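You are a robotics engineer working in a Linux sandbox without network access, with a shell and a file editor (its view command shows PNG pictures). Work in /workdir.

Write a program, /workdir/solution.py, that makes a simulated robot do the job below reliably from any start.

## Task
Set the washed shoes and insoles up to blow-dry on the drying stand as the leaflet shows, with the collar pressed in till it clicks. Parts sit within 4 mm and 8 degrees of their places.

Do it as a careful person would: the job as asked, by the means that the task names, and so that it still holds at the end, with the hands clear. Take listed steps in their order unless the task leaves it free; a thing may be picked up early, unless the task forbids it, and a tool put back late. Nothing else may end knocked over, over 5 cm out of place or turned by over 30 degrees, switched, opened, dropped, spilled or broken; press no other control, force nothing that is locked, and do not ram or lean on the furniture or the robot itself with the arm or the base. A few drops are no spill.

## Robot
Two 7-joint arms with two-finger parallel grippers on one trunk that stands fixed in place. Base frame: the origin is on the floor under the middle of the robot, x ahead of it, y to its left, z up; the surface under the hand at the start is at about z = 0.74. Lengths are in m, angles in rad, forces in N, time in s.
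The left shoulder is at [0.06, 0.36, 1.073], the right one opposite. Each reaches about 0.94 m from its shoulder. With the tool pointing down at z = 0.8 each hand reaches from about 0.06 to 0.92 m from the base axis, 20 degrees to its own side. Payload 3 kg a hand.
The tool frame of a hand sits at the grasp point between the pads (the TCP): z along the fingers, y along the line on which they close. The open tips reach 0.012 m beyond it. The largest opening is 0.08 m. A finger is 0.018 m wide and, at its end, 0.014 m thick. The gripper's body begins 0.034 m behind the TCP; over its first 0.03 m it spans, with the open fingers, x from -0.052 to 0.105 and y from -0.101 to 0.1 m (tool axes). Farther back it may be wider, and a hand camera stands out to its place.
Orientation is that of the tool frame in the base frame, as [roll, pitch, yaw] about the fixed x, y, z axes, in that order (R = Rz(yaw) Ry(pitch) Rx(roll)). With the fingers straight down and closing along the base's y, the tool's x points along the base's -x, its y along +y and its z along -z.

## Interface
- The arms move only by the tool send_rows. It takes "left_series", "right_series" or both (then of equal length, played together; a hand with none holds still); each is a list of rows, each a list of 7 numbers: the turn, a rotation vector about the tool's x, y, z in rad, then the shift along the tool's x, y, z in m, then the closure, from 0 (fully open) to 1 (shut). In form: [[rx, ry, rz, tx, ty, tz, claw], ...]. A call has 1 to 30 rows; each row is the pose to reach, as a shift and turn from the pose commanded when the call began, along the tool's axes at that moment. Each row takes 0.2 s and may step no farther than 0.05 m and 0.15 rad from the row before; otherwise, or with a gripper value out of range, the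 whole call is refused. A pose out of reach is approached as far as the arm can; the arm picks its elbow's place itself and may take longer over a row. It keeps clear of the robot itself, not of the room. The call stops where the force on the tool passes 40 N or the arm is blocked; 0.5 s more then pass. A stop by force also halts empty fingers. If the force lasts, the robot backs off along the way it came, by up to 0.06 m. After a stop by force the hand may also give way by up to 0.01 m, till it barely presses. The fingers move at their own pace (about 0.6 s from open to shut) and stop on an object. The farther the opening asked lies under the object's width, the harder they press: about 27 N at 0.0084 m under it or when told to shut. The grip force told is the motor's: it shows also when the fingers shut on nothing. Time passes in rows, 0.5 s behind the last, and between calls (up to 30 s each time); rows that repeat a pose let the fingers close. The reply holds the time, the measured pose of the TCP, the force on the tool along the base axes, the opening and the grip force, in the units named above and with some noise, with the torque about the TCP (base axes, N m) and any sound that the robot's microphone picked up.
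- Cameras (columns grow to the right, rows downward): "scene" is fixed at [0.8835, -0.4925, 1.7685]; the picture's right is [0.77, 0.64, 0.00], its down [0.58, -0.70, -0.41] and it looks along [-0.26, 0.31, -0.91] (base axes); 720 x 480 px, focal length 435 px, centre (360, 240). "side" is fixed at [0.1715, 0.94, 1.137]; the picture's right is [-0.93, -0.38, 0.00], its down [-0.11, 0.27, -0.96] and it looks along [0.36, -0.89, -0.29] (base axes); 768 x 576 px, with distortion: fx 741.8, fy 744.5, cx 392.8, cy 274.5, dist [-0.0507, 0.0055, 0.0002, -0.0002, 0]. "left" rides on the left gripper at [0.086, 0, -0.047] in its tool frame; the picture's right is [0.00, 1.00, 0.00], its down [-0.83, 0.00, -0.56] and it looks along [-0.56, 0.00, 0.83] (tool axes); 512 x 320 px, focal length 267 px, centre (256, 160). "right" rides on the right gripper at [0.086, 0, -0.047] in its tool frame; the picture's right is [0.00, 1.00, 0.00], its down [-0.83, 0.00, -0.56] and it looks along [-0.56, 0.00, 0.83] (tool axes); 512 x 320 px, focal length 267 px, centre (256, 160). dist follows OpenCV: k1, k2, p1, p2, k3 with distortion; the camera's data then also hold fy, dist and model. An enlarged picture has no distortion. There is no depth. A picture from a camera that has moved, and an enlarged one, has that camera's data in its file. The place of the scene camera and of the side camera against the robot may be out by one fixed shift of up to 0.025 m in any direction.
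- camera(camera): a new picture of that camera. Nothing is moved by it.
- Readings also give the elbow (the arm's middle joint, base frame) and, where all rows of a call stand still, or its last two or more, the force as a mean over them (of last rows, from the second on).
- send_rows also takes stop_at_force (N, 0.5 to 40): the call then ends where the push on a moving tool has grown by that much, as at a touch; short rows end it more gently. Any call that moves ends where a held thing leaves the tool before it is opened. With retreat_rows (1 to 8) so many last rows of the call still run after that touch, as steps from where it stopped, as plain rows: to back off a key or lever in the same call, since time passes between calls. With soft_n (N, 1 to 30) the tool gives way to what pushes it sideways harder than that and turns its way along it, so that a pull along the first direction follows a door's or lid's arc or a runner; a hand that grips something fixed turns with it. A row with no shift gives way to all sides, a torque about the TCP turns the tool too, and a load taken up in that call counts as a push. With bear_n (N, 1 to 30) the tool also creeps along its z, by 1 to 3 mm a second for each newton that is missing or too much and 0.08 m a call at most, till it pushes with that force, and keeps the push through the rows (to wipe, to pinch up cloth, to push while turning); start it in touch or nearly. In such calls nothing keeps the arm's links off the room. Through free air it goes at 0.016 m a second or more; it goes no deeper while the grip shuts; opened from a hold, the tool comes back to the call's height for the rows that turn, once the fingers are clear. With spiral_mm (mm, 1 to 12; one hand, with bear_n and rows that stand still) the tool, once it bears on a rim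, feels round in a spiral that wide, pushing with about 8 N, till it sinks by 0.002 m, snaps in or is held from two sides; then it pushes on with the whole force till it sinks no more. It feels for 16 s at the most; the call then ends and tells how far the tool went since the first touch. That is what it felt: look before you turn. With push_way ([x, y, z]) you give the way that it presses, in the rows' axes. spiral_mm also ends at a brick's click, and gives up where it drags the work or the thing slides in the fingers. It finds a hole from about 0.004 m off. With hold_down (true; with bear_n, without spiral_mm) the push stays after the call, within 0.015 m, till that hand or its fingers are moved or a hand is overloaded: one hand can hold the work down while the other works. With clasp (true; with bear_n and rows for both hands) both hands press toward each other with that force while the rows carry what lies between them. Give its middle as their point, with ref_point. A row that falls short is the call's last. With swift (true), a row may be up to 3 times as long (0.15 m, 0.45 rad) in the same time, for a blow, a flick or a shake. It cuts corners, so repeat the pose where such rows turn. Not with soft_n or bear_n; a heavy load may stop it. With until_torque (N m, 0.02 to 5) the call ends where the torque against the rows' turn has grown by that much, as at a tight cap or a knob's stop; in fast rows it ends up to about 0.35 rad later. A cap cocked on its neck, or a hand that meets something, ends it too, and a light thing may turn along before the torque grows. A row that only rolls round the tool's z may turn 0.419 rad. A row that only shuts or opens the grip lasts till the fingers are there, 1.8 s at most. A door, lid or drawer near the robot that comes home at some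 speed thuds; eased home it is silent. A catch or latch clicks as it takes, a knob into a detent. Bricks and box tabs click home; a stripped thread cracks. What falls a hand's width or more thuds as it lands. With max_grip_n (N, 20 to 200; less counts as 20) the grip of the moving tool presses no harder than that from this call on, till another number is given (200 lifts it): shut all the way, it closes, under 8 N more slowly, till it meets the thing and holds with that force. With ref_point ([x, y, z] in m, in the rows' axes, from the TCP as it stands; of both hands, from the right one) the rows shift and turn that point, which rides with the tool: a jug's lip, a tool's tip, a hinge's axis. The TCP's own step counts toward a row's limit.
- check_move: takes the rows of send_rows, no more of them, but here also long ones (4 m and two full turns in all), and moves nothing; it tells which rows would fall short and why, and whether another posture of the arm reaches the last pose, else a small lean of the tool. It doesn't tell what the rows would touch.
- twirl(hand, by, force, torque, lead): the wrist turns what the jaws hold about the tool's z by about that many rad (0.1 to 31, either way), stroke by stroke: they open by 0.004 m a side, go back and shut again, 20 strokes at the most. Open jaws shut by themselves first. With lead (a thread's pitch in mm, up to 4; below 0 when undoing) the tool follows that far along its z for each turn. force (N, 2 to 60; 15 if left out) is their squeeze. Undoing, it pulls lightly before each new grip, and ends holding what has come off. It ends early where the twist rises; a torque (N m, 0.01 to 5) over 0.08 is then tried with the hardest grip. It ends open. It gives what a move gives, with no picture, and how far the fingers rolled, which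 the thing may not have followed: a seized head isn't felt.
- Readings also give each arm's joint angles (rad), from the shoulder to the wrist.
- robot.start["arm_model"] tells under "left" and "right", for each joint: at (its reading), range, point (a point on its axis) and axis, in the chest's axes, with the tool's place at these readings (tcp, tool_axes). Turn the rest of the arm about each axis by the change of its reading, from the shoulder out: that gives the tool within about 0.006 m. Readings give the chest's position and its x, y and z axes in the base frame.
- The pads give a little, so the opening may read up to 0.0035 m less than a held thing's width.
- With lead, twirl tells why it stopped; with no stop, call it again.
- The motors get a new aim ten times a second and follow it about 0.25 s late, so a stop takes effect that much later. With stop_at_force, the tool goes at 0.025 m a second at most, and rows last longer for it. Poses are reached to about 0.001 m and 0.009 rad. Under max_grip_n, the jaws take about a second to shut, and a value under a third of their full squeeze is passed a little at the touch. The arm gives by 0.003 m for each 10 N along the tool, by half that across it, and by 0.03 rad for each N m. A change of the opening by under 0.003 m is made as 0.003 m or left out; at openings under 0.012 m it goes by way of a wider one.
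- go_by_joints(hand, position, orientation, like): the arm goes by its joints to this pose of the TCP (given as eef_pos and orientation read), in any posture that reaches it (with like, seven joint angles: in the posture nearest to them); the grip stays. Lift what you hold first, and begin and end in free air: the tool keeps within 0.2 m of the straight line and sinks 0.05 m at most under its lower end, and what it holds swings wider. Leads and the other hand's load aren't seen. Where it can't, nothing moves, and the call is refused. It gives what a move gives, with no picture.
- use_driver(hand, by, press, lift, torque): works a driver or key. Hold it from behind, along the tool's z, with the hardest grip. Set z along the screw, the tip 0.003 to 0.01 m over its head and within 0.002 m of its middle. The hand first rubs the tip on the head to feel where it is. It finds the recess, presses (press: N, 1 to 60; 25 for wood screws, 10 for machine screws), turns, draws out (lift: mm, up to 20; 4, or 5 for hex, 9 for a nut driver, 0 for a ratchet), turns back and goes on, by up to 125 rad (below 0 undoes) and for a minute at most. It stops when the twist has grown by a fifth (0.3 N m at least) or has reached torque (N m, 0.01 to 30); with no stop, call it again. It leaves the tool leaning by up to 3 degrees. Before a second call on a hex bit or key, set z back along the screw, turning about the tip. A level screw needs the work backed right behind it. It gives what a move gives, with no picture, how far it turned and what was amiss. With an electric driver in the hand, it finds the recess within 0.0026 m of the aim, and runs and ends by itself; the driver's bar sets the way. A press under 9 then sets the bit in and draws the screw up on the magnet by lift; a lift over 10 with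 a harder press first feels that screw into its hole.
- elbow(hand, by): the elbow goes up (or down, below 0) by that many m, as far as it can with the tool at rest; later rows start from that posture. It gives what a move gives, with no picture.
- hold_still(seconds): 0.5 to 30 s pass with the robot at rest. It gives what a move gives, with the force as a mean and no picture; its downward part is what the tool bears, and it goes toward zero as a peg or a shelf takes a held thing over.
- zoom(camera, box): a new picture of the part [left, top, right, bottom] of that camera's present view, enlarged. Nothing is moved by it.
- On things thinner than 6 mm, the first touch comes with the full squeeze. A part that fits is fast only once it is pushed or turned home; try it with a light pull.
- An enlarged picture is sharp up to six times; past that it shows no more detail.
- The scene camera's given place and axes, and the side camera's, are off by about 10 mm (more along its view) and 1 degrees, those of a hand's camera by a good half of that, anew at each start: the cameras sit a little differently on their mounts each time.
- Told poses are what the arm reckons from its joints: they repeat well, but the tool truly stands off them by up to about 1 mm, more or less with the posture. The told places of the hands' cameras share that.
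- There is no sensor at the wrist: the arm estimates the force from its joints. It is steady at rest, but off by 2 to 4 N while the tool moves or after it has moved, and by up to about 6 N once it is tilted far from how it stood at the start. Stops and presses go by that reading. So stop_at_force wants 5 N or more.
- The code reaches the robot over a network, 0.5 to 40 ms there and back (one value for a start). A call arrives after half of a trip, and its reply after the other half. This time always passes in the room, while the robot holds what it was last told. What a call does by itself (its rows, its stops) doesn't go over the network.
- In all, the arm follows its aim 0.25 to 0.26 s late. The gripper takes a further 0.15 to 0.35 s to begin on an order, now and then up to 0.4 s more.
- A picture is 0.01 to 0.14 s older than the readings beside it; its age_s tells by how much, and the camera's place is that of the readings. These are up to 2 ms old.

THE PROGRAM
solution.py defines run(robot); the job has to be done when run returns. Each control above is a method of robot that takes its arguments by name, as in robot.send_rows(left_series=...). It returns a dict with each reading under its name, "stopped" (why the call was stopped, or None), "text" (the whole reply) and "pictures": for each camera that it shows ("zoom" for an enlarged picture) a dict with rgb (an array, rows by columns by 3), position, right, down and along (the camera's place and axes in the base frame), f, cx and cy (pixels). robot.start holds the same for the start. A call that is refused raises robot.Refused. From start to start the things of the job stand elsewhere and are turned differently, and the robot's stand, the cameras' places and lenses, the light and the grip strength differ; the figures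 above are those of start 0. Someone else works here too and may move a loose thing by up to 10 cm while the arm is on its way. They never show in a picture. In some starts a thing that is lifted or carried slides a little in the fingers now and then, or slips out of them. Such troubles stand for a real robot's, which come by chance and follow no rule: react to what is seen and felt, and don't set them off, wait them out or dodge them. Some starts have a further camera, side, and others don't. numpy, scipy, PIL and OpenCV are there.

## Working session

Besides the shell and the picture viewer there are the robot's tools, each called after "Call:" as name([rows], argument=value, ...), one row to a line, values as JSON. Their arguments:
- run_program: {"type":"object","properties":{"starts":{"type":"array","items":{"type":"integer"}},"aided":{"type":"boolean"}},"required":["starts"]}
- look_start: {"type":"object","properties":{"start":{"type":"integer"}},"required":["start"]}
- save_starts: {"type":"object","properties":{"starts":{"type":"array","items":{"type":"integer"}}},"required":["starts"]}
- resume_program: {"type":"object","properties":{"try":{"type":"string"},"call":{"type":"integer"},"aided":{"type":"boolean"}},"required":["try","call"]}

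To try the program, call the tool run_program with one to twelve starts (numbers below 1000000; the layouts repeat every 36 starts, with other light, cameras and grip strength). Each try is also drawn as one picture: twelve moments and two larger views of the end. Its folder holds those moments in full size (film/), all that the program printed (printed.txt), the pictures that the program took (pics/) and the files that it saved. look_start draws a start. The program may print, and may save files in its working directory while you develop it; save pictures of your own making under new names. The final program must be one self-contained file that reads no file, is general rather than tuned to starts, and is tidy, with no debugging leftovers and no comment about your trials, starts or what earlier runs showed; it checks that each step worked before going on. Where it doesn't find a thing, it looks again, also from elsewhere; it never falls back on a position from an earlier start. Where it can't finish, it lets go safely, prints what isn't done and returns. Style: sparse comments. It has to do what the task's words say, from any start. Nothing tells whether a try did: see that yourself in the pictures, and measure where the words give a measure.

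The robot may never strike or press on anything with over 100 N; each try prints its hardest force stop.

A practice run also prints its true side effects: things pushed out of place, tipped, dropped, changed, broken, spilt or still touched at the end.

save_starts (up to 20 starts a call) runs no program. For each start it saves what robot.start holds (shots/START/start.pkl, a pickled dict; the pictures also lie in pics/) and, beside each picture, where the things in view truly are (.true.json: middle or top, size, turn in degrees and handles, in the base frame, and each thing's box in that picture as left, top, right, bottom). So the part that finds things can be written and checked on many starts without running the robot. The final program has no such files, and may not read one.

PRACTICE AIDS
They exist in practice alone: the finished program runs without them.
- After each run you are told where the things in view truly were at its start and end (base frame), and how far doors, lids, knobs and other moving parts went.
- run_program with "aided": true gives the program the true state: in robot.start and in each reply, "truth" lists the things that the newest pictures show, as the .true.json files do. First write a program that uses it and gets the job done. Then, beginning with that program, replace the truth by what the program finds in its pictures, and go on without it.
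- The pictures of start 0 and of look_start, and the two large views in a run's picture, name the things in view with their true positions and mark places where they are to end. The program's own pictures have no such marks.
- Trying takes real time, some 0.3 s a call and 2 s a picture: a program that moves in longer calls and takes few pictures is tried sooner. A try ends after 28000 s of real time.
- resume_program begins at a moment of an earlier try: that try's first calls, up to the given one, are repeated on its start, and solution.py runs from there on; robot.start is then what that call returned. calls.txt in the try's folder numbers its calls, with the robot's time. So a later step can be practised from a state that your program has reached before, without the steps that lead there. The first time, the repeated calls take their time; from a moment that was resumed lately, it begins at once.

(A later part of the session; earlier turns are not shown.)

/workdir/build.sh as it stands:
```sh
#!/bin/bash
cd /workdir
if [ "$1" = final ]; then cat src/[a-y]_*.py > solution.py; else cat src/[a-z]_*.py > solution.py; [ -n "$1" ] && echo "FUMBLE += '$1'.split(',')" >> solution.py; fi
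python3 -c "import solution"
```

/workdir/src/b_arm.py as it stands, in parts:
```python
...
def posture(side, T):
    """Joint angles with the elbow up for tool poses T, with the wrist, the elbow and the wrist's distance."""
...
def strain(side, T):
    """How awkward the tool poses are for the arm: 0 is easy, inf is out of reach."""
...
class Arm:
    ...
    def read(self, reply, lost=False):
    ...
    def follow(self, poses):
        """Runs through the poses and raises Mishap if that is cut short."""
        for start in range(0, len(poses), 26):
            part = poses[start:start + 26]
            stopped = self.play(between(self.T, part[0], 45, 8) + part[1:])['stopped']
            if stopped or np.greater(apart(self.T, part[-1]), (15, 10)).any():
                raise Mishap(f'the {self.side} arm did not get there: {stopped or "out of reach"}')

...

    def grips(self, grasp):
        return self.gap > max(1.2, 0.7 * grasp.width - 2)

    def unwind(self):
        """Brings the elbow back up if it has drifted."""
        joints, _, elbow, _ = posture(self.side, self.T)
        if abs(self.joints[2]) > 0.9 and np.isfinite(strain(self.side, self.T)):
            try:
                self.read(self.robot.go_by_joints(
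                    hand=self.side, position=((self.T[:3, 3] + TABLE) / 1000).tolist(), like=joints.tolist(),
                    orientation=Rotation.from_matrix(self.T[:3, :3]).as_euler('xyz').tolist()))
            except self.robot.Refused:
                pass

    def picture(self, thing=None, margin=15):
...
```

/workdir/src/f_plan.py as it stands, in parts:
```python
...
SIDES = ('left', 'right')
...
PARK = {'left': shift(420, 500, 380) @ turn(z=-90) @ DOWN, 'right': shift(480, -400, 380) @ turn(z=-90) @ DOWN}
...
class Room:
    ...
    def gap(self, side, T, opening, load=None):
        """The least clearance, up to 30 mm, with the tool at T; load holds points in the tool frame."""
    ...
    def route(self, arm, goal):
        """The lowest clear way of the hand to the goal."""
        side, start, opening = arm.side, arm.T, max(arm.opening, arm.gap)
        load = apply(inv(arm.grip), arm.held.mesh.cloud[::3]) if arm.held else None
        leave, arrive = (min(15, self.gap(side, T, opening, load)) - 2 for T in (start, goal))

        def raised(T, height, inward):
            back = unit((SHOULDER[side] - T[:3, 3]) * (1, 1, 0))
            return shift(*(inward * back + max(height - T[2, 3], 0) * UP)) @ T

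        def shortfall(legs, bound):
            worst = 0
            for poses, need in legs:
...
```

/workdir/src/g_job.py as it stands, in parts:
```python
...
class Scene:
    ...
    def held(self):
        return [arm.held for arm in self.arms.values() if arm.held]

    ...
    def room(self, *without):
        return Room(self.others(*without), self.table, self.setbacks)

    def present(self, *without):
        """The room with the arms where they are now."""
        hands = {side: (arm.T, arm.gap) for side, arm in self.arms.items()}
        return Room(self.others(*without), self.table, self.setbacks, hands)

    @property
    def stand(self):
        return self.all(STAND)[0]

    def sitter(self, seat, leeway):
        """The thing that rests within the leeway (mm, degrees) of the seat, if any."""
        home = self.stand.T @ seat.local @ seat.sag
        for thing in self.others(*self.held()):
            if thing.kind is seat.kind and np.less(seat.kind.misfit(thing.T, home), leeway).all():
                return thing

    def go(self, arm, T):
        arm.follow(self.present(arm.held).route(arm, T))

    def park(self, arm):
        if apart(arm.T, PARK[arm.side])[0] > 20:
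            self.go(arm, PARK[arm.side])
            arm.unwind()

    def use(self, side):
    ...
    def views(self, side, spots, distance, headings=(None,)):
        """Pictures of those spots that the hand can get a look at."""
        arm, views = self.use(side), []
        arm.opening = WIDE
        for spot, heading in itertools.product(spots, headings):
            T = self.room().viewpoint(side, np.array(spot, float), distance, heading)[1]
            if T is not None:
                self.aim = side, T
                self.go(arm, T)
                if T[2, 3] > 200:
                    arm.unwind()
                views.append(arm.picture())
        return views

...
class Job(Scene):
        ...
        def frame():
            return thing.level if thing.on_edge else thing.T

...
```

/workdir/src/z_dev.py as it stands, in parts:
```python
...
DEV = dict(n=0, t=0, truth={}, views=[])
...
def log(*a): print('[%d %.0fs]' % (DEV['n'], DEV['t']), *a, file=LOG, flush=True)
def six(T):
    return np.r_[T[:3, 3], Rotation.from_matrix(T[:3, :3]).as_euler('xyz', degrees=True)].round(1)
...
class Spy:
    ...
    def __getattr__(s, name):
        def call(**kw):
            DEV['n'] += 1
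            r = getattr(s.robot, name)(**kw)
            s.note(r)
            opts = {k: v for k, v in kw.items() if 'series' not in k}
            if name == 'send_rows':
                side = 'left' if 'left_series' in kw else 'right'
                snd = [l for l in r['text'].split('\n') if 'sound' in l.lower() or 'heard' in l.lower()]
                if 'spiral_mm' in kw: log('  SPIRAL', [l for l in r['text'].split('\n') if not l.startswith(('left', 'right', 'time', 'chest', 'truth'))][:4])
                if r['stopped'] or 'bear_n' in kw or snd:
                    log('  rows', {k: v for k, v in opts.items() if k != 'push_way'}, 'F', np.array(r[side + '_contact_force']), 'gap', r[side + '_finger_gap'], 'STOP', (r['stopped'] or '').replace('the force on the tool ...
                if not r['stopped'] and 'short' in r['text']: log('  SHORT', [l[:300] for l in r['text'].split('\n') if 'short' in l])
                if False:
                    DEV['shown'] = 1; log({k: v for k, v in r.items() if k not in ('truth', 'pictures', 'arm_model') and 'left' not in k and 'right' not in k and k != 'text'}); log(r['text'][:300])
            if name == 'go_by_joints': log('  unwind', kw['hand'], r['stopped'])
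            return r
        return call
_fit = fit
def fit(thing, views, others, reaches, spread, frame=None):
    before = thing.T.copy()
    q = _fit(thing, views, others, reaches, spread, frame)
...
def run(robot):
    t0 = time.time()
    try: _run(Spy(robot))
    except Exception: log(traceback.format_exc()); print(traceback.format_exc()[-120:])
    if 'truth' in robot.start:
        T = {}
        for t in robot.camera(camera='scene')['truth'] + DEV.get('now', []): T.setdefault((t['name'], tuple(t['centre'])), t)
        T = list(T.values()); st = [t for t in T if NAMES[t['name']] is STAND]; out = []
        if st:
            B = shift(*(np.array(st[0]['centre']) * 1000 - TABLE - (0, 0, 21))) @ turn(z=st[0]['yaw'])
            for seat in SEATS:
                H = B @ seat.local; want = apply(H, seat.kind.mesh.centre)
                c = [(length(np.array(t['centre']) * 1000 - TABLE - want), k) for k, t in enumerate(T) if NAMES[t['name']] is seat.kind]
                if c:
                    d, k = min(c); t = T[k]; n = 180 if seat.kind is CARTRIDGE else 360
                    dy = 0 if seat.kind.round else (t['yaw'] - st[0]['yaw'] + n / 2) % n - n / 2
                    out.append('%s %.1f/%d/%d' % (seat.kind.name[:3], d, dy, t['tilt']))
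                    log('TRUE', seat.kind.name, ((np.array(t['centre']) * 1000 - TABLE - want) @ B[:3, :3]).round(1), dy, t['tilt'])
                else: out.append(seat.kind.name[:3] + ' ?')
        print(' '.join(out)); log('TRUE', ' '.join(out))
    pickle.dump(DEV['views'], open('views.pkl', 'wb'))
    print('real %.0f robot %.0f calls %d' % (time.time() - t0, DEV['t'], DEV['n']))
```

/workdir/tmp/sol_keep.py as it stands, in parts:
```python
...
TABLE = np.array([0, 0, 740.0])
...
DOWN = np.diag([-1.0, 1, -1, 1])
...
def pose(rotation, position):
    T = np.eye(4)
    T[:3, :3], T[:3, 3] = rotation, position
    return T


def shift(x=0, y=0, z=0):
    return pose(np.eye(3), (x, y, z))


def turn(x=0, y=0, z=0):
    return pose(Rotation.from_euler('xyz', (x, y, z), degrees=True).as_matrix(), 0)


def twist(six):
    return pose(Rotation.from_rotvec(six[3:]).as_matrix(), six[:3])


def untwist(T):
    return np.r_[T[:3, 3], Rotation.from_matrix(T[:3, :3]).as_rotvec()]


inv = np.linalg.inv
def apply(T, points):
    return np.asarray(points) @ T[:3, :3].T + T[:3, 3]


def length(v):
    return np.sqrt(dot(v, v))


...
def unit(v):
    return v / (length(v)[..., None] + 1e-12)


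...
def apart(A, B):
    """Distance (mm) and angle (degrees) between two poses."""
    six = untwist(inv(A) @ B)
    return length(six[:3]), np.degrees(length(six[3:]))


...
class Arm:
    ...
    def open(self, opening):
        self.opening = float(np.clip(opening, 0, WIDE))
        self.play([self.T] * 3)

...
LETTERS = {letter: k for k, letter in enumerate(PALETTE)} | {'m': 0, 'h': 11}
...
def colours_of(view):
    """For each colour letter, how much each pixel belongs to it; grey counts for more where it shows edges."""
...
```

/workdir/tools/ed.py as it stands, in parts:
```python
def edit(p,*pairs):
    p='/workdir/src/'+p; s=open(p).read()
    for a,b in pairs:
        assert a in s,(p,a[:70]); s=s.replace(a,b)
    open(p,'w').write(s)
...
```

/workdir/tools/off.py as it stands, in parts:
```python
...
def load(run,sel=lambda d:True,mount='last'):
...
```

```bash
cd /workdir; cat tmp/drift.py; sed -n 20,34p runs/026_start1/log.txt | cut -c1-220; sed -n 44,60p runs/026_start1/calls.txt | tr '\n' ';'; python3 - <<'E'
import pickle,numpy as np
s=pickle.load(open('/workdir/shots/12/start.pkl','rb'))
for j in s['arm_model']['right']['joints'] if 'joints' in s['arm_model']['right'] else [s['arm_model']['right']]: print(j)
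E
grep -h " open " runs/023_start*/log.txt | sed 's/.*open \([a-z]*\).* q /\1 /' | head -50
```

```text
import pickle,sys,glob,re,numpy as np
for r in sorted(sum([glob.glob('runs/'+a+'*') for a in sys.argv[1:]],[])):
    try: V=pickle.load(open(r+'/views.pkl','rb'))
    except Exception: continue
    if not glob.glob(r+'/calls.txt'): continue
    tm={int(l.split()[0]):float(l.split()[1]) for l in open(r+'/calls.txt') if l[0].isdigit()}
    S={}
    for v in V:
        st=[t for t in v['truth'] or [] if t['name']=='drying stand']
        if not st: continue
        st=st[0]; a=np.radians(st['yaw']); R=np.array([[np.cos(a),np.sin(a)],[-np.sin(a),np.cos(a)]])
        for t in v['truth']:
            if t['name']=='air spout' and 0.82<t['centre'][2]<0.824 and t['tilt']>2:
                p=R@(np.array(t['centre'][:2])-st['centre'][:2])*1000; k=np.sign(p[1]); y=(t['yaw']-st['yaw']+180)%360-180
                L=S.setdefault(k,[]); L.append((tm.get(v['n'],0),y,p[1]-44*k))
    for k,L in S.items():
        L=np.array(L); t0=L[0,0]; out=[];last=None
        for t,y,d in L:
            if y!=last: out.append('%ds:%d'%(t-t0,y)); last=y
        print(r[5:],int(k),' '.join(out),'| %ds dy %.1f -> %.1f'%(L[-1,0]-t0,L[0,2],L[-1,2]))
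[32 74s] TAKE left shoe grasp [14.  0. 40.  0.  0.  0.] opening 71.5 tool [645.2 264.6  40.   -0.    0.  -63.4]
[34 82s]  fit shoe 1 q 0.95 [638.9 276.7  -0.   -0.    0.  -63.2] moved 0.4 0.2
[36 83s]  fit shoe 1 q 0.98 [638.8 276.9  -0.   -0.    0.  -63.1] moved 0.2 0.1
[42 91s]   open left 0 -> gap 51.9 F [-0.2  1.2  3.2] q [ 0.67  0.69 -0.49  2.    0.57  0.59 -1.32]
[43 91s]  grip shoe q 0.97 delta [ 2.   0.3  1.2  0.1 -0.9 -0.5]
[43 91s] PUT [724.2  14.   12.    0.   -0.  -93.7] tool [723.3   0.1  51.7   0.   -0.  -93.7] F [-0.2  1.2  3.2]
[46 97s]   open left 80 -> gap 79.9 F [-1.7 -0.4 -1.5] q [ 0.93  1.01 -0.77  1.43 -0.04  1.56 -0.87]
[47 98s] MISHAP FUMBLED shoe
[49 102s] TRUTH off washed green shoe 169.8 [607. 320.  34.] -63.0 0
[53 110s]  fit insole rack 3 q 0.83 [784.6 292.7  -0.    0.   -0.  -93.4] moved 0.9 0.1
[53 110s]  fit shoe 2 q 0.78 [441.6 275.8  -0.   -0.   -0.   86.4] moved 1.5 0.3
[53 110s]  fit insole 3 q 0.95 [765.8 293.4  10.    3.5  -0.  -92.9] moved 1.1 0.5
[53 110s]  fit insole 3 q 0.82 [803.4 291.3  10.1   2.8  -0.  -93.7] moved 3.0 1.7
[53 110s] find shoe 1.13 [606.7 319.3   0.    0.    0.  -63. ]
[59 132s]   SHORT ['left hand out of reach, approached as far as the arm can: row 18 (row 18: joint 2, 7 at its end (1 is at the shoulder); short by 0.003 m and 0.122 rad)']
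44 92.4 s send_rows;45 95.2 s send_rows;46 96.8 s send_rows;47 97.9 s send_rows;48 101.8 s send_rows;49 101.8 s camera;50 106.0 s send_rows;51 106.1 s camera;52 110.1 s send_rows;53 110.2 s camera;54 116.4 s send_rows;55 116.4 s camera;56 120.3 s send_rows;57 120.3 s camera;58 126.2 s send_rows;59 131.5 s send_rows;60 132.8 s send_rows;{'at': [0.18797, 0.03857, 0.08552, 2.17573, -0.00367, 0.92572, 0.27559], 'range': [[-2.86234, 2.86234], [-1.72788, 1.72788], [-2.86234, 2.86234], [0.10472, 3.03687], [-2.86234, 2.86234], [-0.57596, 3.12414], [-3.64774, 2.07694]], 'point': [[0.06, -0.36, 0.0], [0.06, -0.36, 0.0], [0.072, -0.3577, 0.3158], [0.1514, -0.3354, 0.3126], [0.4947, -0.2386, 0.1482], [0.4947, -0.2386, 0.1482], [0.5795, -0.2146, 0.0414]], 'axis': [[0.0, 0.0, 1.0], [-0.1869, 0.9824, 0.0], [0.0379, 0.0072, 0.9993], [-0.27, 0.9628, 0.0033], [0.7698, 0.2179, -0.5999], [-0.2722, 0.9623, 0.0003], [0.0016, 0.0008, -1.0]], 'slides': [False, False, False, False, False, False, False], 'tcp': [0.5797, -0.2145, -0.0586], 'tool_axes': [[-1.0, -0.0001, -0.0016], [-0.0001, 1.0, 0.0008], [0.0016, 0.0008, -1.0]]}
left [ 0.26  0.34 -0.27  2.6   0.41  0.23 -1.76]
left [ 0.79  0.51 -0.16  2.2   0.17  0.45  0.29]
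left [ 0.57  0.44 -0.23  2.4   0.31  0.33  0.15]
left [ 0.6   0.58  0.15  2.05 -0.17  0.52 -2.49]
left [ 0.18  0.75 -0.22  1.78  0.25  0.64 -1.64]
left [ 0.29  0.54  0.19  2.18  0.02  0.4  -2.93]
left [ 0.2   0.65 -0.22  1.96  0.25  0.56 -1.64]
left [ 0.68  0.74  0.16  1.74 -0.29  0.74 -2.34]
right [ 0.74  0.49 -0.38  2.27  0.4   0.44 -1.02]
right [ 1.11  0.45 -0.2   2.23  0.18  0.48 -1.1 ]
left [ 0.78  0.76  0.34  1.75 -0.36  0.69 -0.52]
left [ 0.58  0.36  0.27  2.39 -0.23  0.41 -0.23]
right [ 0.43  0.85 -0.1   1.54  0.11  0.74 -1.54]
right [ 1.22  0.41 -0.34  2.2   0.27  0.57  0.9 ]
right [ 0.28  0.51 -0.39  2.27  0.48  0.43 -2.25]
right [ 1.35  0.27 -0.53  2.46  0.3   0.47  0.79]
right [ 0.77  0.51 -0.45  2.43  0.72  0.32 -0.08]
right [ 1.22  0.41 -0.2   2.44  0.26  0.31 -2.13]
right [ 0.39  0.95 -0.6   1.62  0.7   0.79 -1.25]
right [ 1.31  0.35 -0.28  2.46  0.28  0.36 -0.58]
right [ 0.48  1.07 -0.65  1.41  0.66  1.04  0.55]
left [ 0.41  0.41 -0.07  1.73  0.71  1.51 -1.13]
right [ 1.11  0.26 -0.28  2.17  2.21 -0.05 -2.06]
left [ 0.65 -0.08  0.24  2.68  0.05  0.51  0.27]
right [ 0.55  0.09  0.43  2.48 -0.07  0.58 -1.54]
right [ 0.55  0.1   0.43  2.47 -0.08  0.59 -1.53]
left [ 0.5   0.77 -0.41  1.82  0.93  0.65 -1.76]
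left [ 0.6   1.17 -0.34  1.    0.67  0.98 -1.49]
right [ 0.53  1.25  0.75  1.07 -0.82  1.09  0.48]
right [-0.05  1.16  0.84  1.35 -0.91  1.04 -0.61]
left [ 0.38  1.13 -0.45  1.13  0.5   0.99 -1.68]
left [ 0.58  1.33 -0.45  0.74  0.44  0.99 -1.32]
left [ 0.44  1.19 -0.46  1.02  0.48  0.88 -1.55]
left [ 0.96  0.79 -0.42  1.72  0.41  0.68 -1.25]
right [-1.76 -0.85  2.4   1.85  0.81  0.78 -1.22]
right [-2.31 -1.17  2.36  1.18  0.82  1.09 -1.02]
right [-1.93 -0.46  2.23  2.62  1.04  0.43 -1.43]
right [-2.12 -0.92  2.4   1.66  0.78  0.88 -1.33]
right [-2.09 -0.96  2.13  2.05  1.16  0.86 -0.05]
right [-2.34 -1.1   2.44  1.15  0.7   1.11 -1.48]
left [ 0.29  0.3  -0.18  2.67  0.3   0.19 -0.9 ]
left [ 0.46  0.74 -0.07  1.73  0.07  0.67 -1.19]
left [-0.05  0.56  0.07  2.12  0.5   0.48 -1.93]
left [ 0.29  0.56  0.15  2.13  0.43  0.38 -1.52]
left [ 0.05  0.85 -0.09  1.56  0.11  0.73 -1.67]
left [ 0.37  0.93 -0.07  1.38  0.1   0.94 -1.28]
left [ 0.09  0.74 -0.09  1.76  0.11  0.65 -1.64]
left [ 0.57  0.46 -0.06  2.34 -0.06  0.25 -0.97]
right [-0.02  0.33  0.21  2.53 -0.24  0.29 -0.6 ]
right [ 0.26  0.84  0.3   1.54 -0.32  0.81 -0.64]
```

```bash
cd /workdir; cat tools/ed.py; cat > tmp/e.py <<'E'
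from tools.ed import *
edit('src/b_arm.py',
("""        joints, _, elbow, _ = posture(self.side, self.T)
        if abs(self.joints[2]) > 0.9 and np.isfinite(strain(self.side, self.T)):
            try:
                self.read(self.robot.go_by_joints(
                    hand=self.side, position=((self.T[:3, 3] + TABLE) / 1000).tolist(), like=joints.tolist(),
                    orientation=Rotation.from_matrix(self.T[:3, :3]).as_euler('xyz').tolist()))
            except self.robot.Refused:
                pass
""","""        if abs(self.joints[2]) > 0.35:
            with contextlib.suppress(self.robot.Refused):
                self.read(self.robot.go_by_joints(
                    hand=self.side, position=((self.T[:3, 3] + TABLE) / 1000).tolist(),
                    orientation=Rotation.from_matrix(self.T[:3, :3]).as_euler('xyz').tolist(),
                    like=posture(self.side, self.T)[0].tolist()))
"""),
("""    def grips(self, grasp):""","""    @property
    def load(self):
        \"\"\"Points on the held thing, in the tool frame.\"\"\"
        return apply(inv(self.grip), self.held.mesh.cloud[::3]) if self.held else None

    def grips(self, grasp):"""))
edit('src/f_plan.py',
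("""        side, start, opening = arm.side, arm.T, max(arm.opening, arm.gap)
        load = apply(inv(arm.grip), arm.held.mesh.cloud[::3]) if arm.held else None
""","""        side, start, opening, load = arm.side, arm.T, max(arm.opening, arm.gap), arm.load
"""))
edit('src/g_job.py',
("""        arm.follow(self.present(arm.held).route(arm, T))
""","""        room = self.present(arm.held)
        poses = room.route(arm, T)
        for part in np.array_split(poses, -(-len(poses) // 10)):
            arm.follow(list(part))
            if room.gap(arm.side, arm.T, arm.gap, arm.load) > 20:
                arm.unwind()
"""),
("""            self.go(arm, PARK[arm.side])
            arm.unwind()
""","""            self.go(arm, PARK[arm.side])
"""),
("""                if T[2, 3] > 200:
                    arm.unwind()
""",""))
edit('src/z_dev.py',
("""            if name == 'go_by_joints': log('  unwind', kw['hand'], r['stopped'])
""","""            if name == 'go_by_joints':
                log('  unwind', kw['hand'], r['stopped'], DEV.get('q' + kw['hand']), '->', np.array(r[kw['hand'] + '_joint angles']), 'off %.1f' % length(1e3 * (np.array(r[kw['hand'] + '_eef_pos']) - kw['position'])))
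            for sd in SIDES:
                if sd + '_joint angles' in r:
                    DEV['q' + sd] = q = np.array(r[sd + '_joint angles']); DEV['drift'] = max(DEV.get('drift', 0), abs(q[2]))
"""),
("""            r = getattr(s.robot, name)(**kw)
""","""            try: r = getattr(s.robot, name)(**kw)
            except s.Refused as e: log('REFUSED', name, str(e)[:200]); raise
"""),
("""calls %d' % (time.time() - t0, DEV['t'], DEV['n']))""","""calls %d q3 %.2f' % (time.time() - t0, DEV['t'], DEV['n'], DEV['drift']))"""))
E
./py tmp/e.py; cat > tmp/t.py <<'E'
from tools.off import *
s=pickle.load(open('/workdir/shots/12/start.pkl','rb')); M=s['arm_model']['right']
def fk(q):
    T=np.eye(4)
    for p,a,d in zip(M['point'],M['axis'],q-np.array(M['at'])):
        p=np.array(p)*1e3; T=T@shift(*p)@twist(np.r_[0,0,0,unit(np.array(a))*d])@shift(*-p)
    return shift(z=333)@T@pose(np.transpose(M['tool_axes']),np.array(M['tcp'])*1e3)
from scipy.optimize import least_squares
for T in (PARK['right'],shift(700,0,120)@DOWN,shift(500,-200,120)@turn(z=60)@DOWN,shift(850,-200,150)@turn(y=-20)@DOWN,shift(480,-100,160)@turn(y=-23,z=100)@DOWN):
    q0=posture('right',T)[0]; out=[]
    sol=lambda q3,q: (lambda x: np.insert(x,2,q3))(least_squares(lambda x: untwist(inv(T)@fk(np.insert(x,2,q3)))*[1,1,1,300,300,300],np.delete(q,2)).x)
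    q0=q=sol(0,q0)
    for q3 in (0.35,0.5,0.7,1.0,1.4):
        q=sol(q3,q); out.append('%.0f'%max(apart(fk(q0+t*(q-q0)),T)[0] for t in (0.3,0.5,0.7)))
    print(q0,out)
E
./build.sh shoe,insole; ./py tmp/t.py
```

```text
def edit(p,*pairs):
    p='/workdir/src/'+p; s=open(p).read()
    for a,b in pairs:
        assert a in s,(p,a[:70]); s=s.replace(a,b)
    open(p,'w').write(s)
def cut(p,a,b,new):
    p='/workdir/src/'+p; s=open(p).read(); i=s.index(a); j=s.index(b,i) if b else len(s)
    open(p,'w').write(s[:i]+new+s[j:])
[-0.09 -0.42  0.    2.38  0.    1.18  1.48] ['3', '7', '18', '75', '56']
[0.51 0.82 0.   1.38 0.   0.94 0.51] ['7', '15', '30', '68', '144']
[ 0.35  0.16  0.    2.51  0.    0.47 -0.7 ] ['1', '3', '8', '25', '145']
[ 0.21  0.87  0.    1.33 -0.12  0.61  0.3 ] ['8', '17', '35', '76', '159']
[ 0.5   0.11  0.    2.45  0.75  0.57 -1.88] ['1', '2', '5', '15', '152']Traceback (most recent call last):
  File "/workdir/tmp/e.py", line 2, in <module>
    edit('src/b_arm.py',
    ~~~~^^^^^^^^^^^^^^^^
    ("""        joints, _, elbow, _ = posture(self.side, self.T)
    ^^^^^^^^^^^^^^^^^^^^^^^^^^^^^^^^^^^^^^^^^^^^^^^^^^^^^^^^^^^^
    ...<18 lines>...
    
    
        def grips(self, grasp):"""))
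        ^^^^^^^^^^^^^^^^^^^^^^^^^^^^
  File "/workdir/tools/ed.py", line 2, in edit
    p='/workdir/src/'+p; s=open(p).read()
                           ~~~~^^^
FileNotFoundError: [Errno 2] No such file or directory: '/workdir/src/src/b_arm.py'
```

```bash
cd /workdir; sed -i "s#edit('src/#edit('#" tmp/e.py; ./py tmp/e.py; cat > tmp/e.py <<'E'
from tools.ed import *
edit('b_arm.py',
("""        if abs(self.joints[2]) > 0.35:
            with""","""        if abs(self.joints[2]) > 0.35:
            self.read(self.robot.elbow(hand=self.side, by=0.15))
        if abs(self.joints[2]) > 0.35:
            with"""))
edit('z_dev.py',
("""            if name == 'go_by_joints':
""","""            if name == 'elbow': log('  elbow', kw['hand'], r['stopped'], DEV.get('q' + kw['hand']), '->', np.array(r[kw['hand'] + '_joint angles']), r['text'][:100].split('\\n')[0])
            if name == 'go_by_joints':
"""))
E
./py tmp/e.py; ./build.sh shoe,insole
```

```text
(no output)
```

Call:
run_program(starts=[1], aided=true)

```text
start 1: the program ran to its end; ended at 695 s after 468 calls; force stops 0; side effects: none; picture: runs/027_start1/film.png
truly, at the start (base frame, m): drying stand middle [0.676, -0.043, 0.761], turned -94.0 degrees; washed green shoe middle [0.442, 0.276, 0.774], turned 86.0 degrees; washed insole middle [0.764, 0.294, 0.782], turned -93.0 degrees; pipe joiner middle [0.627, -0.291, 0.771], turned 7.0 degrees; air spout middle [0.588, -0.534, 0.768], turned -28.0 degrees; washed green shoe middle [0.639, 0.277, 0.774], turned -63.0 degrees; washed insole middle [0.804, 0.292, 0.782], turned -93.0 degrees; pipe joiner middle [0.45, -0.309, 0.771], turned 118.0 degrees; air spout middle [0.467, -0.064, 0.768], turned 178.0 degrees; scent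 cartridge middle [0.538, -0.296, 0.751], turned 53.0 degrees; travel hair dryer middle [0.765, -0.454, 0.761], turned 96.0 degrees; dryer collar middle [0.591, -0.429, 0.76], turned -85.0 degrees; wooden dryer holder middle [0.738, -0.29, 0.758], turned -90.0 degrees; wooden insole holder middle [0.785, 0.293, 0.76], turned -93.0 degrees; leaflet middle [0.917, -0.04, 0.873], turned -90.0 degrees
truly, at the end (base frame, m): drying stand middle [0.676, -0.043, 0.761], turned -94.0 degrees; washed green shoe middle [0.637, 0.019, 0.786], turned -94.0 degrees; washed insole middle [0.78, 0.01, 0.784], turned -94.0 degrees; pipe joiner middle [0.627, -0.291, 0.771], turned 7.0 degrees; air spout middle [0.588, -0.534, 0.768], turned -28.0 degrees; washed green shoe middle [0.724, 0.012, 0.786], turned -93.0 degrees; washed insole middle [0.644, 0.318, 0.742], turned -76.0 degrees; pipe joiner middle [0.45, -0.309, 0.771], turned 118.0 degrees; air spout middle [0.467, -0.064, 0.768], turned 178.0 degrees; scent cartridge middle [0.538, -0.296, 0.751], turned 53.0 degrees; travel hair dryer middle [0.765, -0.454, 0.761], turned 96.0 degrees; dryer collar middle [0.591, -0.429, 0.76], turned -85.0 degrees
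Cannot go on: there is no way to bring the insole to its place
Not in place: insole, joiner, joiner, spout, spout, cartridge, collar, dryer
sho 1.0/0/0 sho 1.4/1/0 ins 202.5/0/5 ins 2.5/0/5 joi 184.1/0/0 joi 198.6/0/0 spo 172.6/-88/0 spo 257.4/-88/0 car 177.9/-33/0 col 267.5/0/0 dry 274.4/-170/85
real 275 robot 694 calls 467 q3 0.66
```

```bash
cd /workdir; grep -E "unwind|elbow|REFUSED" runs/027_start1/log.txt | cut -c1-190 | head -40;  grep -cE "unwind" runs/027_start1/log.txt; grep -cE "elbow" runs/027_start1/log.txt; grep -E "MISHAP|find ins" runs/027_start1/log.txt | head -20
```

```text
[13 20s]   elbow left None [-0.04 -0.7  -0.4   2.73 -0.29  1.1  -1.  ] -> [-0.13 -0.68 -0.31  2.73 -0.22  1.09 -1.06] time: 19.5
[16 24s]   elbow left None [ 0.11 -0.59 -0.42  2.46 -0.24  1.24 -1.74] -> [-0.06 -0.56 -0.27  2.47 -0.15  1.22 -1.81] time: 23.6
[28 44s]   elbow right None [-0.05 -0.7  -0.39  2.73 -0.28  1.1  -1.01] -> [-0.2  -0.67 -0.24  2.73 -0.17  1.07 -1.1 ] time: 43.6
[32 58s]   elbow right None [ 0.25  0.48  0.43  1.66 -0.22  1.04  1.53] -> [ 0.58  0.45  0.04  1.66 -0.01  1.03  1.4 ] time: 58.3
[39 68s]   elbow right None [-0.22  0.43  0.39  1.94  0.37  0.78 -1.7 ] -> [-0.22  0.43  0.39  1.94  0.37  0.78 -1.7 ] time: 68.4
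[40 70s]   unwind right None [-0.22  0.43  0.39  1.94  0.37  0.78 -1.7 ] -> [ 0.09  0.41  0.05  1.93  0.55  0.83 -1.81] off 1.2
[51 89s]   elbow left None [ 1.34  0.22 -0.66  2.41 -0.28  0.19  0.72] -> [ 1.34  0.22 -0.66  2.41 -0.28  0.19  0.72] time: 89.3
[52 91s]   unwind left None [ 1.34  0.22 -0.66  2.41 -0.28  0.19  0.72] -> [ 0.72  0.17 -0.07  2.38 -0.63  0.25  0.97] off 0.4
[71 118s]   elbow left None [-0.31  0.69  0.4   1.74  0.28  1.18 -1.2 ] -> [-0.12  0.65  0.18  1.73  0.42  1.22 -1.29] time: 118.2
[77 129s]   elbow left None [-0.07  0.8   0.38  1.29 -0.28  1.31 -3.07] -> [ 0.08  0.76  0.16  1.3  -0.12  1.29 -3.15] time: 129.4
[177 273s]   elbow left None [ 0.01  0.97  0.4   1.06 -0.41  1.58 -3.27] -> [ 0.02  0.96  0.39  1.06 -0.4   1.58 -3.27] time: 273.1
[178 274s]   unwind left None [ 0.02  0.96  0.39  1.06 -0.4   1.58 -3.27] -> [ 0.23  0.93  0.03  1.07 -0.13  1.54 -3.39] off 0.6
[190 293s]   elbow left None [ 0.56  0.23  0.43  2.31 -0.14  1.03 -3.09] -> [ 0.56  0.23  0.43  2.31 -0.14  1.03 -3.09] time: 293.4
[191 295s]   unwind left None [ 0.56  0.23  0.43  2.31 -0.14  1.03 -3.09] -> [ 0.94  0.21  0.04  2.31 -0.04  1.02 -3.18] off 0.1
[201 312s]   elbow left None [ 0.46  0.76 -0.41  1.51  0.34  0.95 -1.67] -> [ 0.35  0.73 -0.27  1.52  0.22  0.93 -1.61] time: 311.9
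[218 335s]   elbow right None [ 0.16 -0.45  0.53  2.88 -0.39  0.09  0.83] -> [ 0.33 -0.41  0.28  2.84 -0.77  0.14  1.1 ] time: 334.6
[239 354s]   elbow left None [ 0.52 -0.27 -0.46  2.41 -0.14  0.92 -1.43] -> [ 0.52 -0.26 -0.46  2.41 -0.14  0.93 -1.43] time: 353.5
[240 356s]   unwind left None [ 0.52 -0.26 -0.46  2.41 -0.14  0.93 -1.43] -> [ 0.05 -0.23 -0.01  2.41  0.01  0.92 -1.54] off 0.6
[244 364s]   elbow right None [ 1.26 -0.53 -0.54  2.78 -0.23  0.63 -0.58] -> [ 1.14 -0.5  -0.41  2.78 -0.11  0.62 -0.67] time: 363.6
[245 365s]   unwind right None [ 1.14 -0.5  -0.41  2.78 -0.11  0.62 -0.67] -> [ 0.78 -0.47 -0.01  2.78  0.21  0.63 -0.9 ] off 0.4
[248 370s]   elbow right None [ 1.18 -0.12 -0.38  2.75  0.68  0.61 -2.15] -> [ 1.18 -0.12 -0.38  2.75  0.68  0.61 -2.15] time: 370.2
[249 372s]   unwind right None [ 1.18 -0.12 -0.38  2.75  0.68  0.61 -2.15] -> [ 0.96 -0.11 -0.16  2.75  0.72  0.63 -2.17] off 0.2
[301 447s]   elbow right None [ 0.33 -0.35 -0.5   2.8   0.1   0.99 -2.55] -> [ 0.33 -0.35 -0.5   2.8   0.1   0.99 -2.55] time: 447.3
[302 449s]   unwind right None [ 0.33 -0.35 -0.5   2.8   0.1   0.99 -2.55] -> [-0.16 -0.3   0.02  2.79  0.28  1.02 -2.69] off 0.8
[309 458s]   elbow right None [ 0.39 -0.31  0.39  2.79  0.16  0.85 -3.29] -> [ 0.39 -0.31  0.39  2.79  0.16  0.85 -3.29] time: 457.7
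[310 459s]   unwind right None [ 0.39 -0.31  0.39  2.79  0.16  0.85 -3.29] -> [ 0.76 -0.29  0.    2.8   0.    0.84 -3.16] off 0.2
[314 467s]   elbow right None [ 0.19 -0.71 -0.36  2.73 -0.06  1.36 -2.76] -> [ 0.02 -0.67 -0.2   2.73  0.03  1.36 -2.86] time: 467.0
[316 470s]   elbow right None [-0.08 -0.32 -0.36  2.72  0.04  1.11 -2.79] -> [-0.08 -0.32 -0.36  2.72  0.04  1.11 -2.79] time: 470.1
[317 471s]   unwind right None [-0.08 -0.32 -0.36  2.72  0.04  1.11 -2.79] -> [-0.42 -0.3  -0.02  2.72  0.15  1.12 -2.88] off 0.5
[323 479s]   elbow right None [ 0.19 -0.29  0.41  2.81  0.03  1.   -3.38] -> [ 0.19 -0.29  0.41  2.81  0.03  1.   -3.38] time: 479.3
[324 481s]   unwind right None [ 0.19 -0.29  0.41  2.81  0.03  1.   -3.38] -> [ 0.58 -0.27 -0.    2.81 -0.1   1.   -3.27] off 0.2
[329 489s]   elbow right None [ 0.02 -0.32 -0.41  2.78  0.06  1.03 -2.74] -> [ 0.02 -0.33 -0.41  2.79  0.06  1.03 -2.73] time: 489.4
[330 491s]   unwind right None [ 0.02 -0.33 -0.41  2.79  0.06  1.03 -2.73] -> [-0.38 -0.3   0.02  2.78  0.2   1.05 -2.85] off 1.0
[336 498s]   elbow right None [ 0.21 -0.11  0.46  2.56 -0.    1.09 -3.26] -> [ 0.21 -0.11  0.46  2.56 -0.    1.09 -3.26] time: 498.3
[337 500s]   unwind right None [ 0.21 -0.11  0.46  2.56 -0.    1.09 -3.26] -> [ 0.57 -0.1   0.1   2.56 -0.04  1.09 -3.22] off 0.4
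[342 508s]   elbow right None [ 0.07 -0.35 -0.45  2.78  0.04  1.06 -2.71] -> [ 0.07 -0.35 -0.45  2.78  0.04  1.06 -2.71] time: 507.5
[343 509s]   unwind right None [ 0.07 -0.35 -0.45  2.78  0.04  1.06 -2.71] -> [-0.33 -0.32 -0.02  2.77  0.19  1.07 -2.84] off 0.7
[349 516s]   elbow right None [ 0.26 -0.12  0.41  2.55  0.    1.11 -3.27] -> [ 0.26 -0.12  0.41  2.56  0.    1.11 -3.27] time: 516.5
[350 518s]   unwind right None [ 0.26 -0.12  0.41  2.56  0.    1.11 -3.27] -> [ 0.57 -0.11  0.1   2.55 -0.04  1.11 -3.23] off 0.6
[354 524s]   elbow right None [ 0.18 -0.48 -0.36  2.84 -0.08  1.07 -2.86] -> [ 0.18 -0.48 -0.35  2.84 -0.08  1.07 -2.86] time: 523.8
21
31
[29 44s] find insole rack 1.25 [785.  294.1  -0.    0.   -0.  -93.4]
[29 44s] find insole 1.46 [766.1 294.9  10.    3.9  -0.  -93.1]
[29 44s] find insole 1.2 [806.2 292.1  10.    4.5  -0.  -93.1]
[73 121s] MISHAP FUMBLED shoe
[173 264s] MISHAP FUMBLED insole
[185 283s] find insole 0.81 [ 278.2   83.2   28.4 -115.1   -5.2   78. ]
[198 302s] find insole 0.83 [216.4  41.3   0.9 -88.2   1.2  79.8]
[236 347s] MISHAP there is no way to bring the insole to its place
[255 378s] find insole 0.84 [221.  -85.5   7.   90.2  -1.8 -76.2]
[263 389s] find insole 0.89 [227.2 -14.   37.7 119.8  -0.3 -88.9]
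[263 389s] MISHAP there is no way to bring the insole to its place
[272 404s] find insole 0.8 [ 225.9 -160.7    9.8  -90.4    1.6   80.9]
[279 414s] find insole 0.81 [218.7 -58.2   4.  -89.7  -0.2  77.4]
[279 414s] MISHAP there is no way to bring the insole to its place
[289 428s] find insole 0.87 [ 223.  -155.8    6.6  -89.3    5.    84.7]
[297 440s] find insole 0.78 [ 180.8 -231.8   11.2   95.1    8.6  112.4]
[297 440s] MISHAP there is no way to bring the insole to its place
[311 459s] find insole 0.84 [ 171.  -316.1    5.    63.4   -4.5   81.4]
[325 481s] find insole 0.82 [ 225.8 -289.3    9.8   89.9    3.3  -83.1]
[325 481s] MISHAP there is no way to bring the insole to its place
```

```bash
cd /workdir; cat > tmp/e.py <<'E'
from tools.ed import *
edit('b_arm.py',
("""        if abs(self.joints[2]) > 0.35:
            self.read(self.robot.elbow(hand=self.side, by=0.15))
""",""))
E
./py tmp/e.py; cat > tmp/t.py <<'E'
from tools.off import *
import sys
run,a,b=sys.argv[1],int(sys.argv[2]),int(sys.argv[3])
arms,V=load(run,lambda d:a<=d['n']<=b)
rows=[]
for v in V[:4]:
    v.arm.white=v.d['white']; c=colours_of(v)
    rows.append(np.vstack([v.rgb[...,::-1], cv2.cvtColor(c[LETTERS['n']],cv2.COLOR_GRAY2BGR)])); print(v.d['n'],six(v.T))
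cv2.imwrite('tmp/a.png',np.hstack(rows))
E
./py tmp/t.py 027_start1 174 186
```

```text
179 [ 816.1  167.   161.1  122.5    0.7 -119.9]
182 [818.4 420.4 160.4 121.9   0.9 -60. ]
185 [599.6 547.  162.1 122.5   0.6  -0.3]
```

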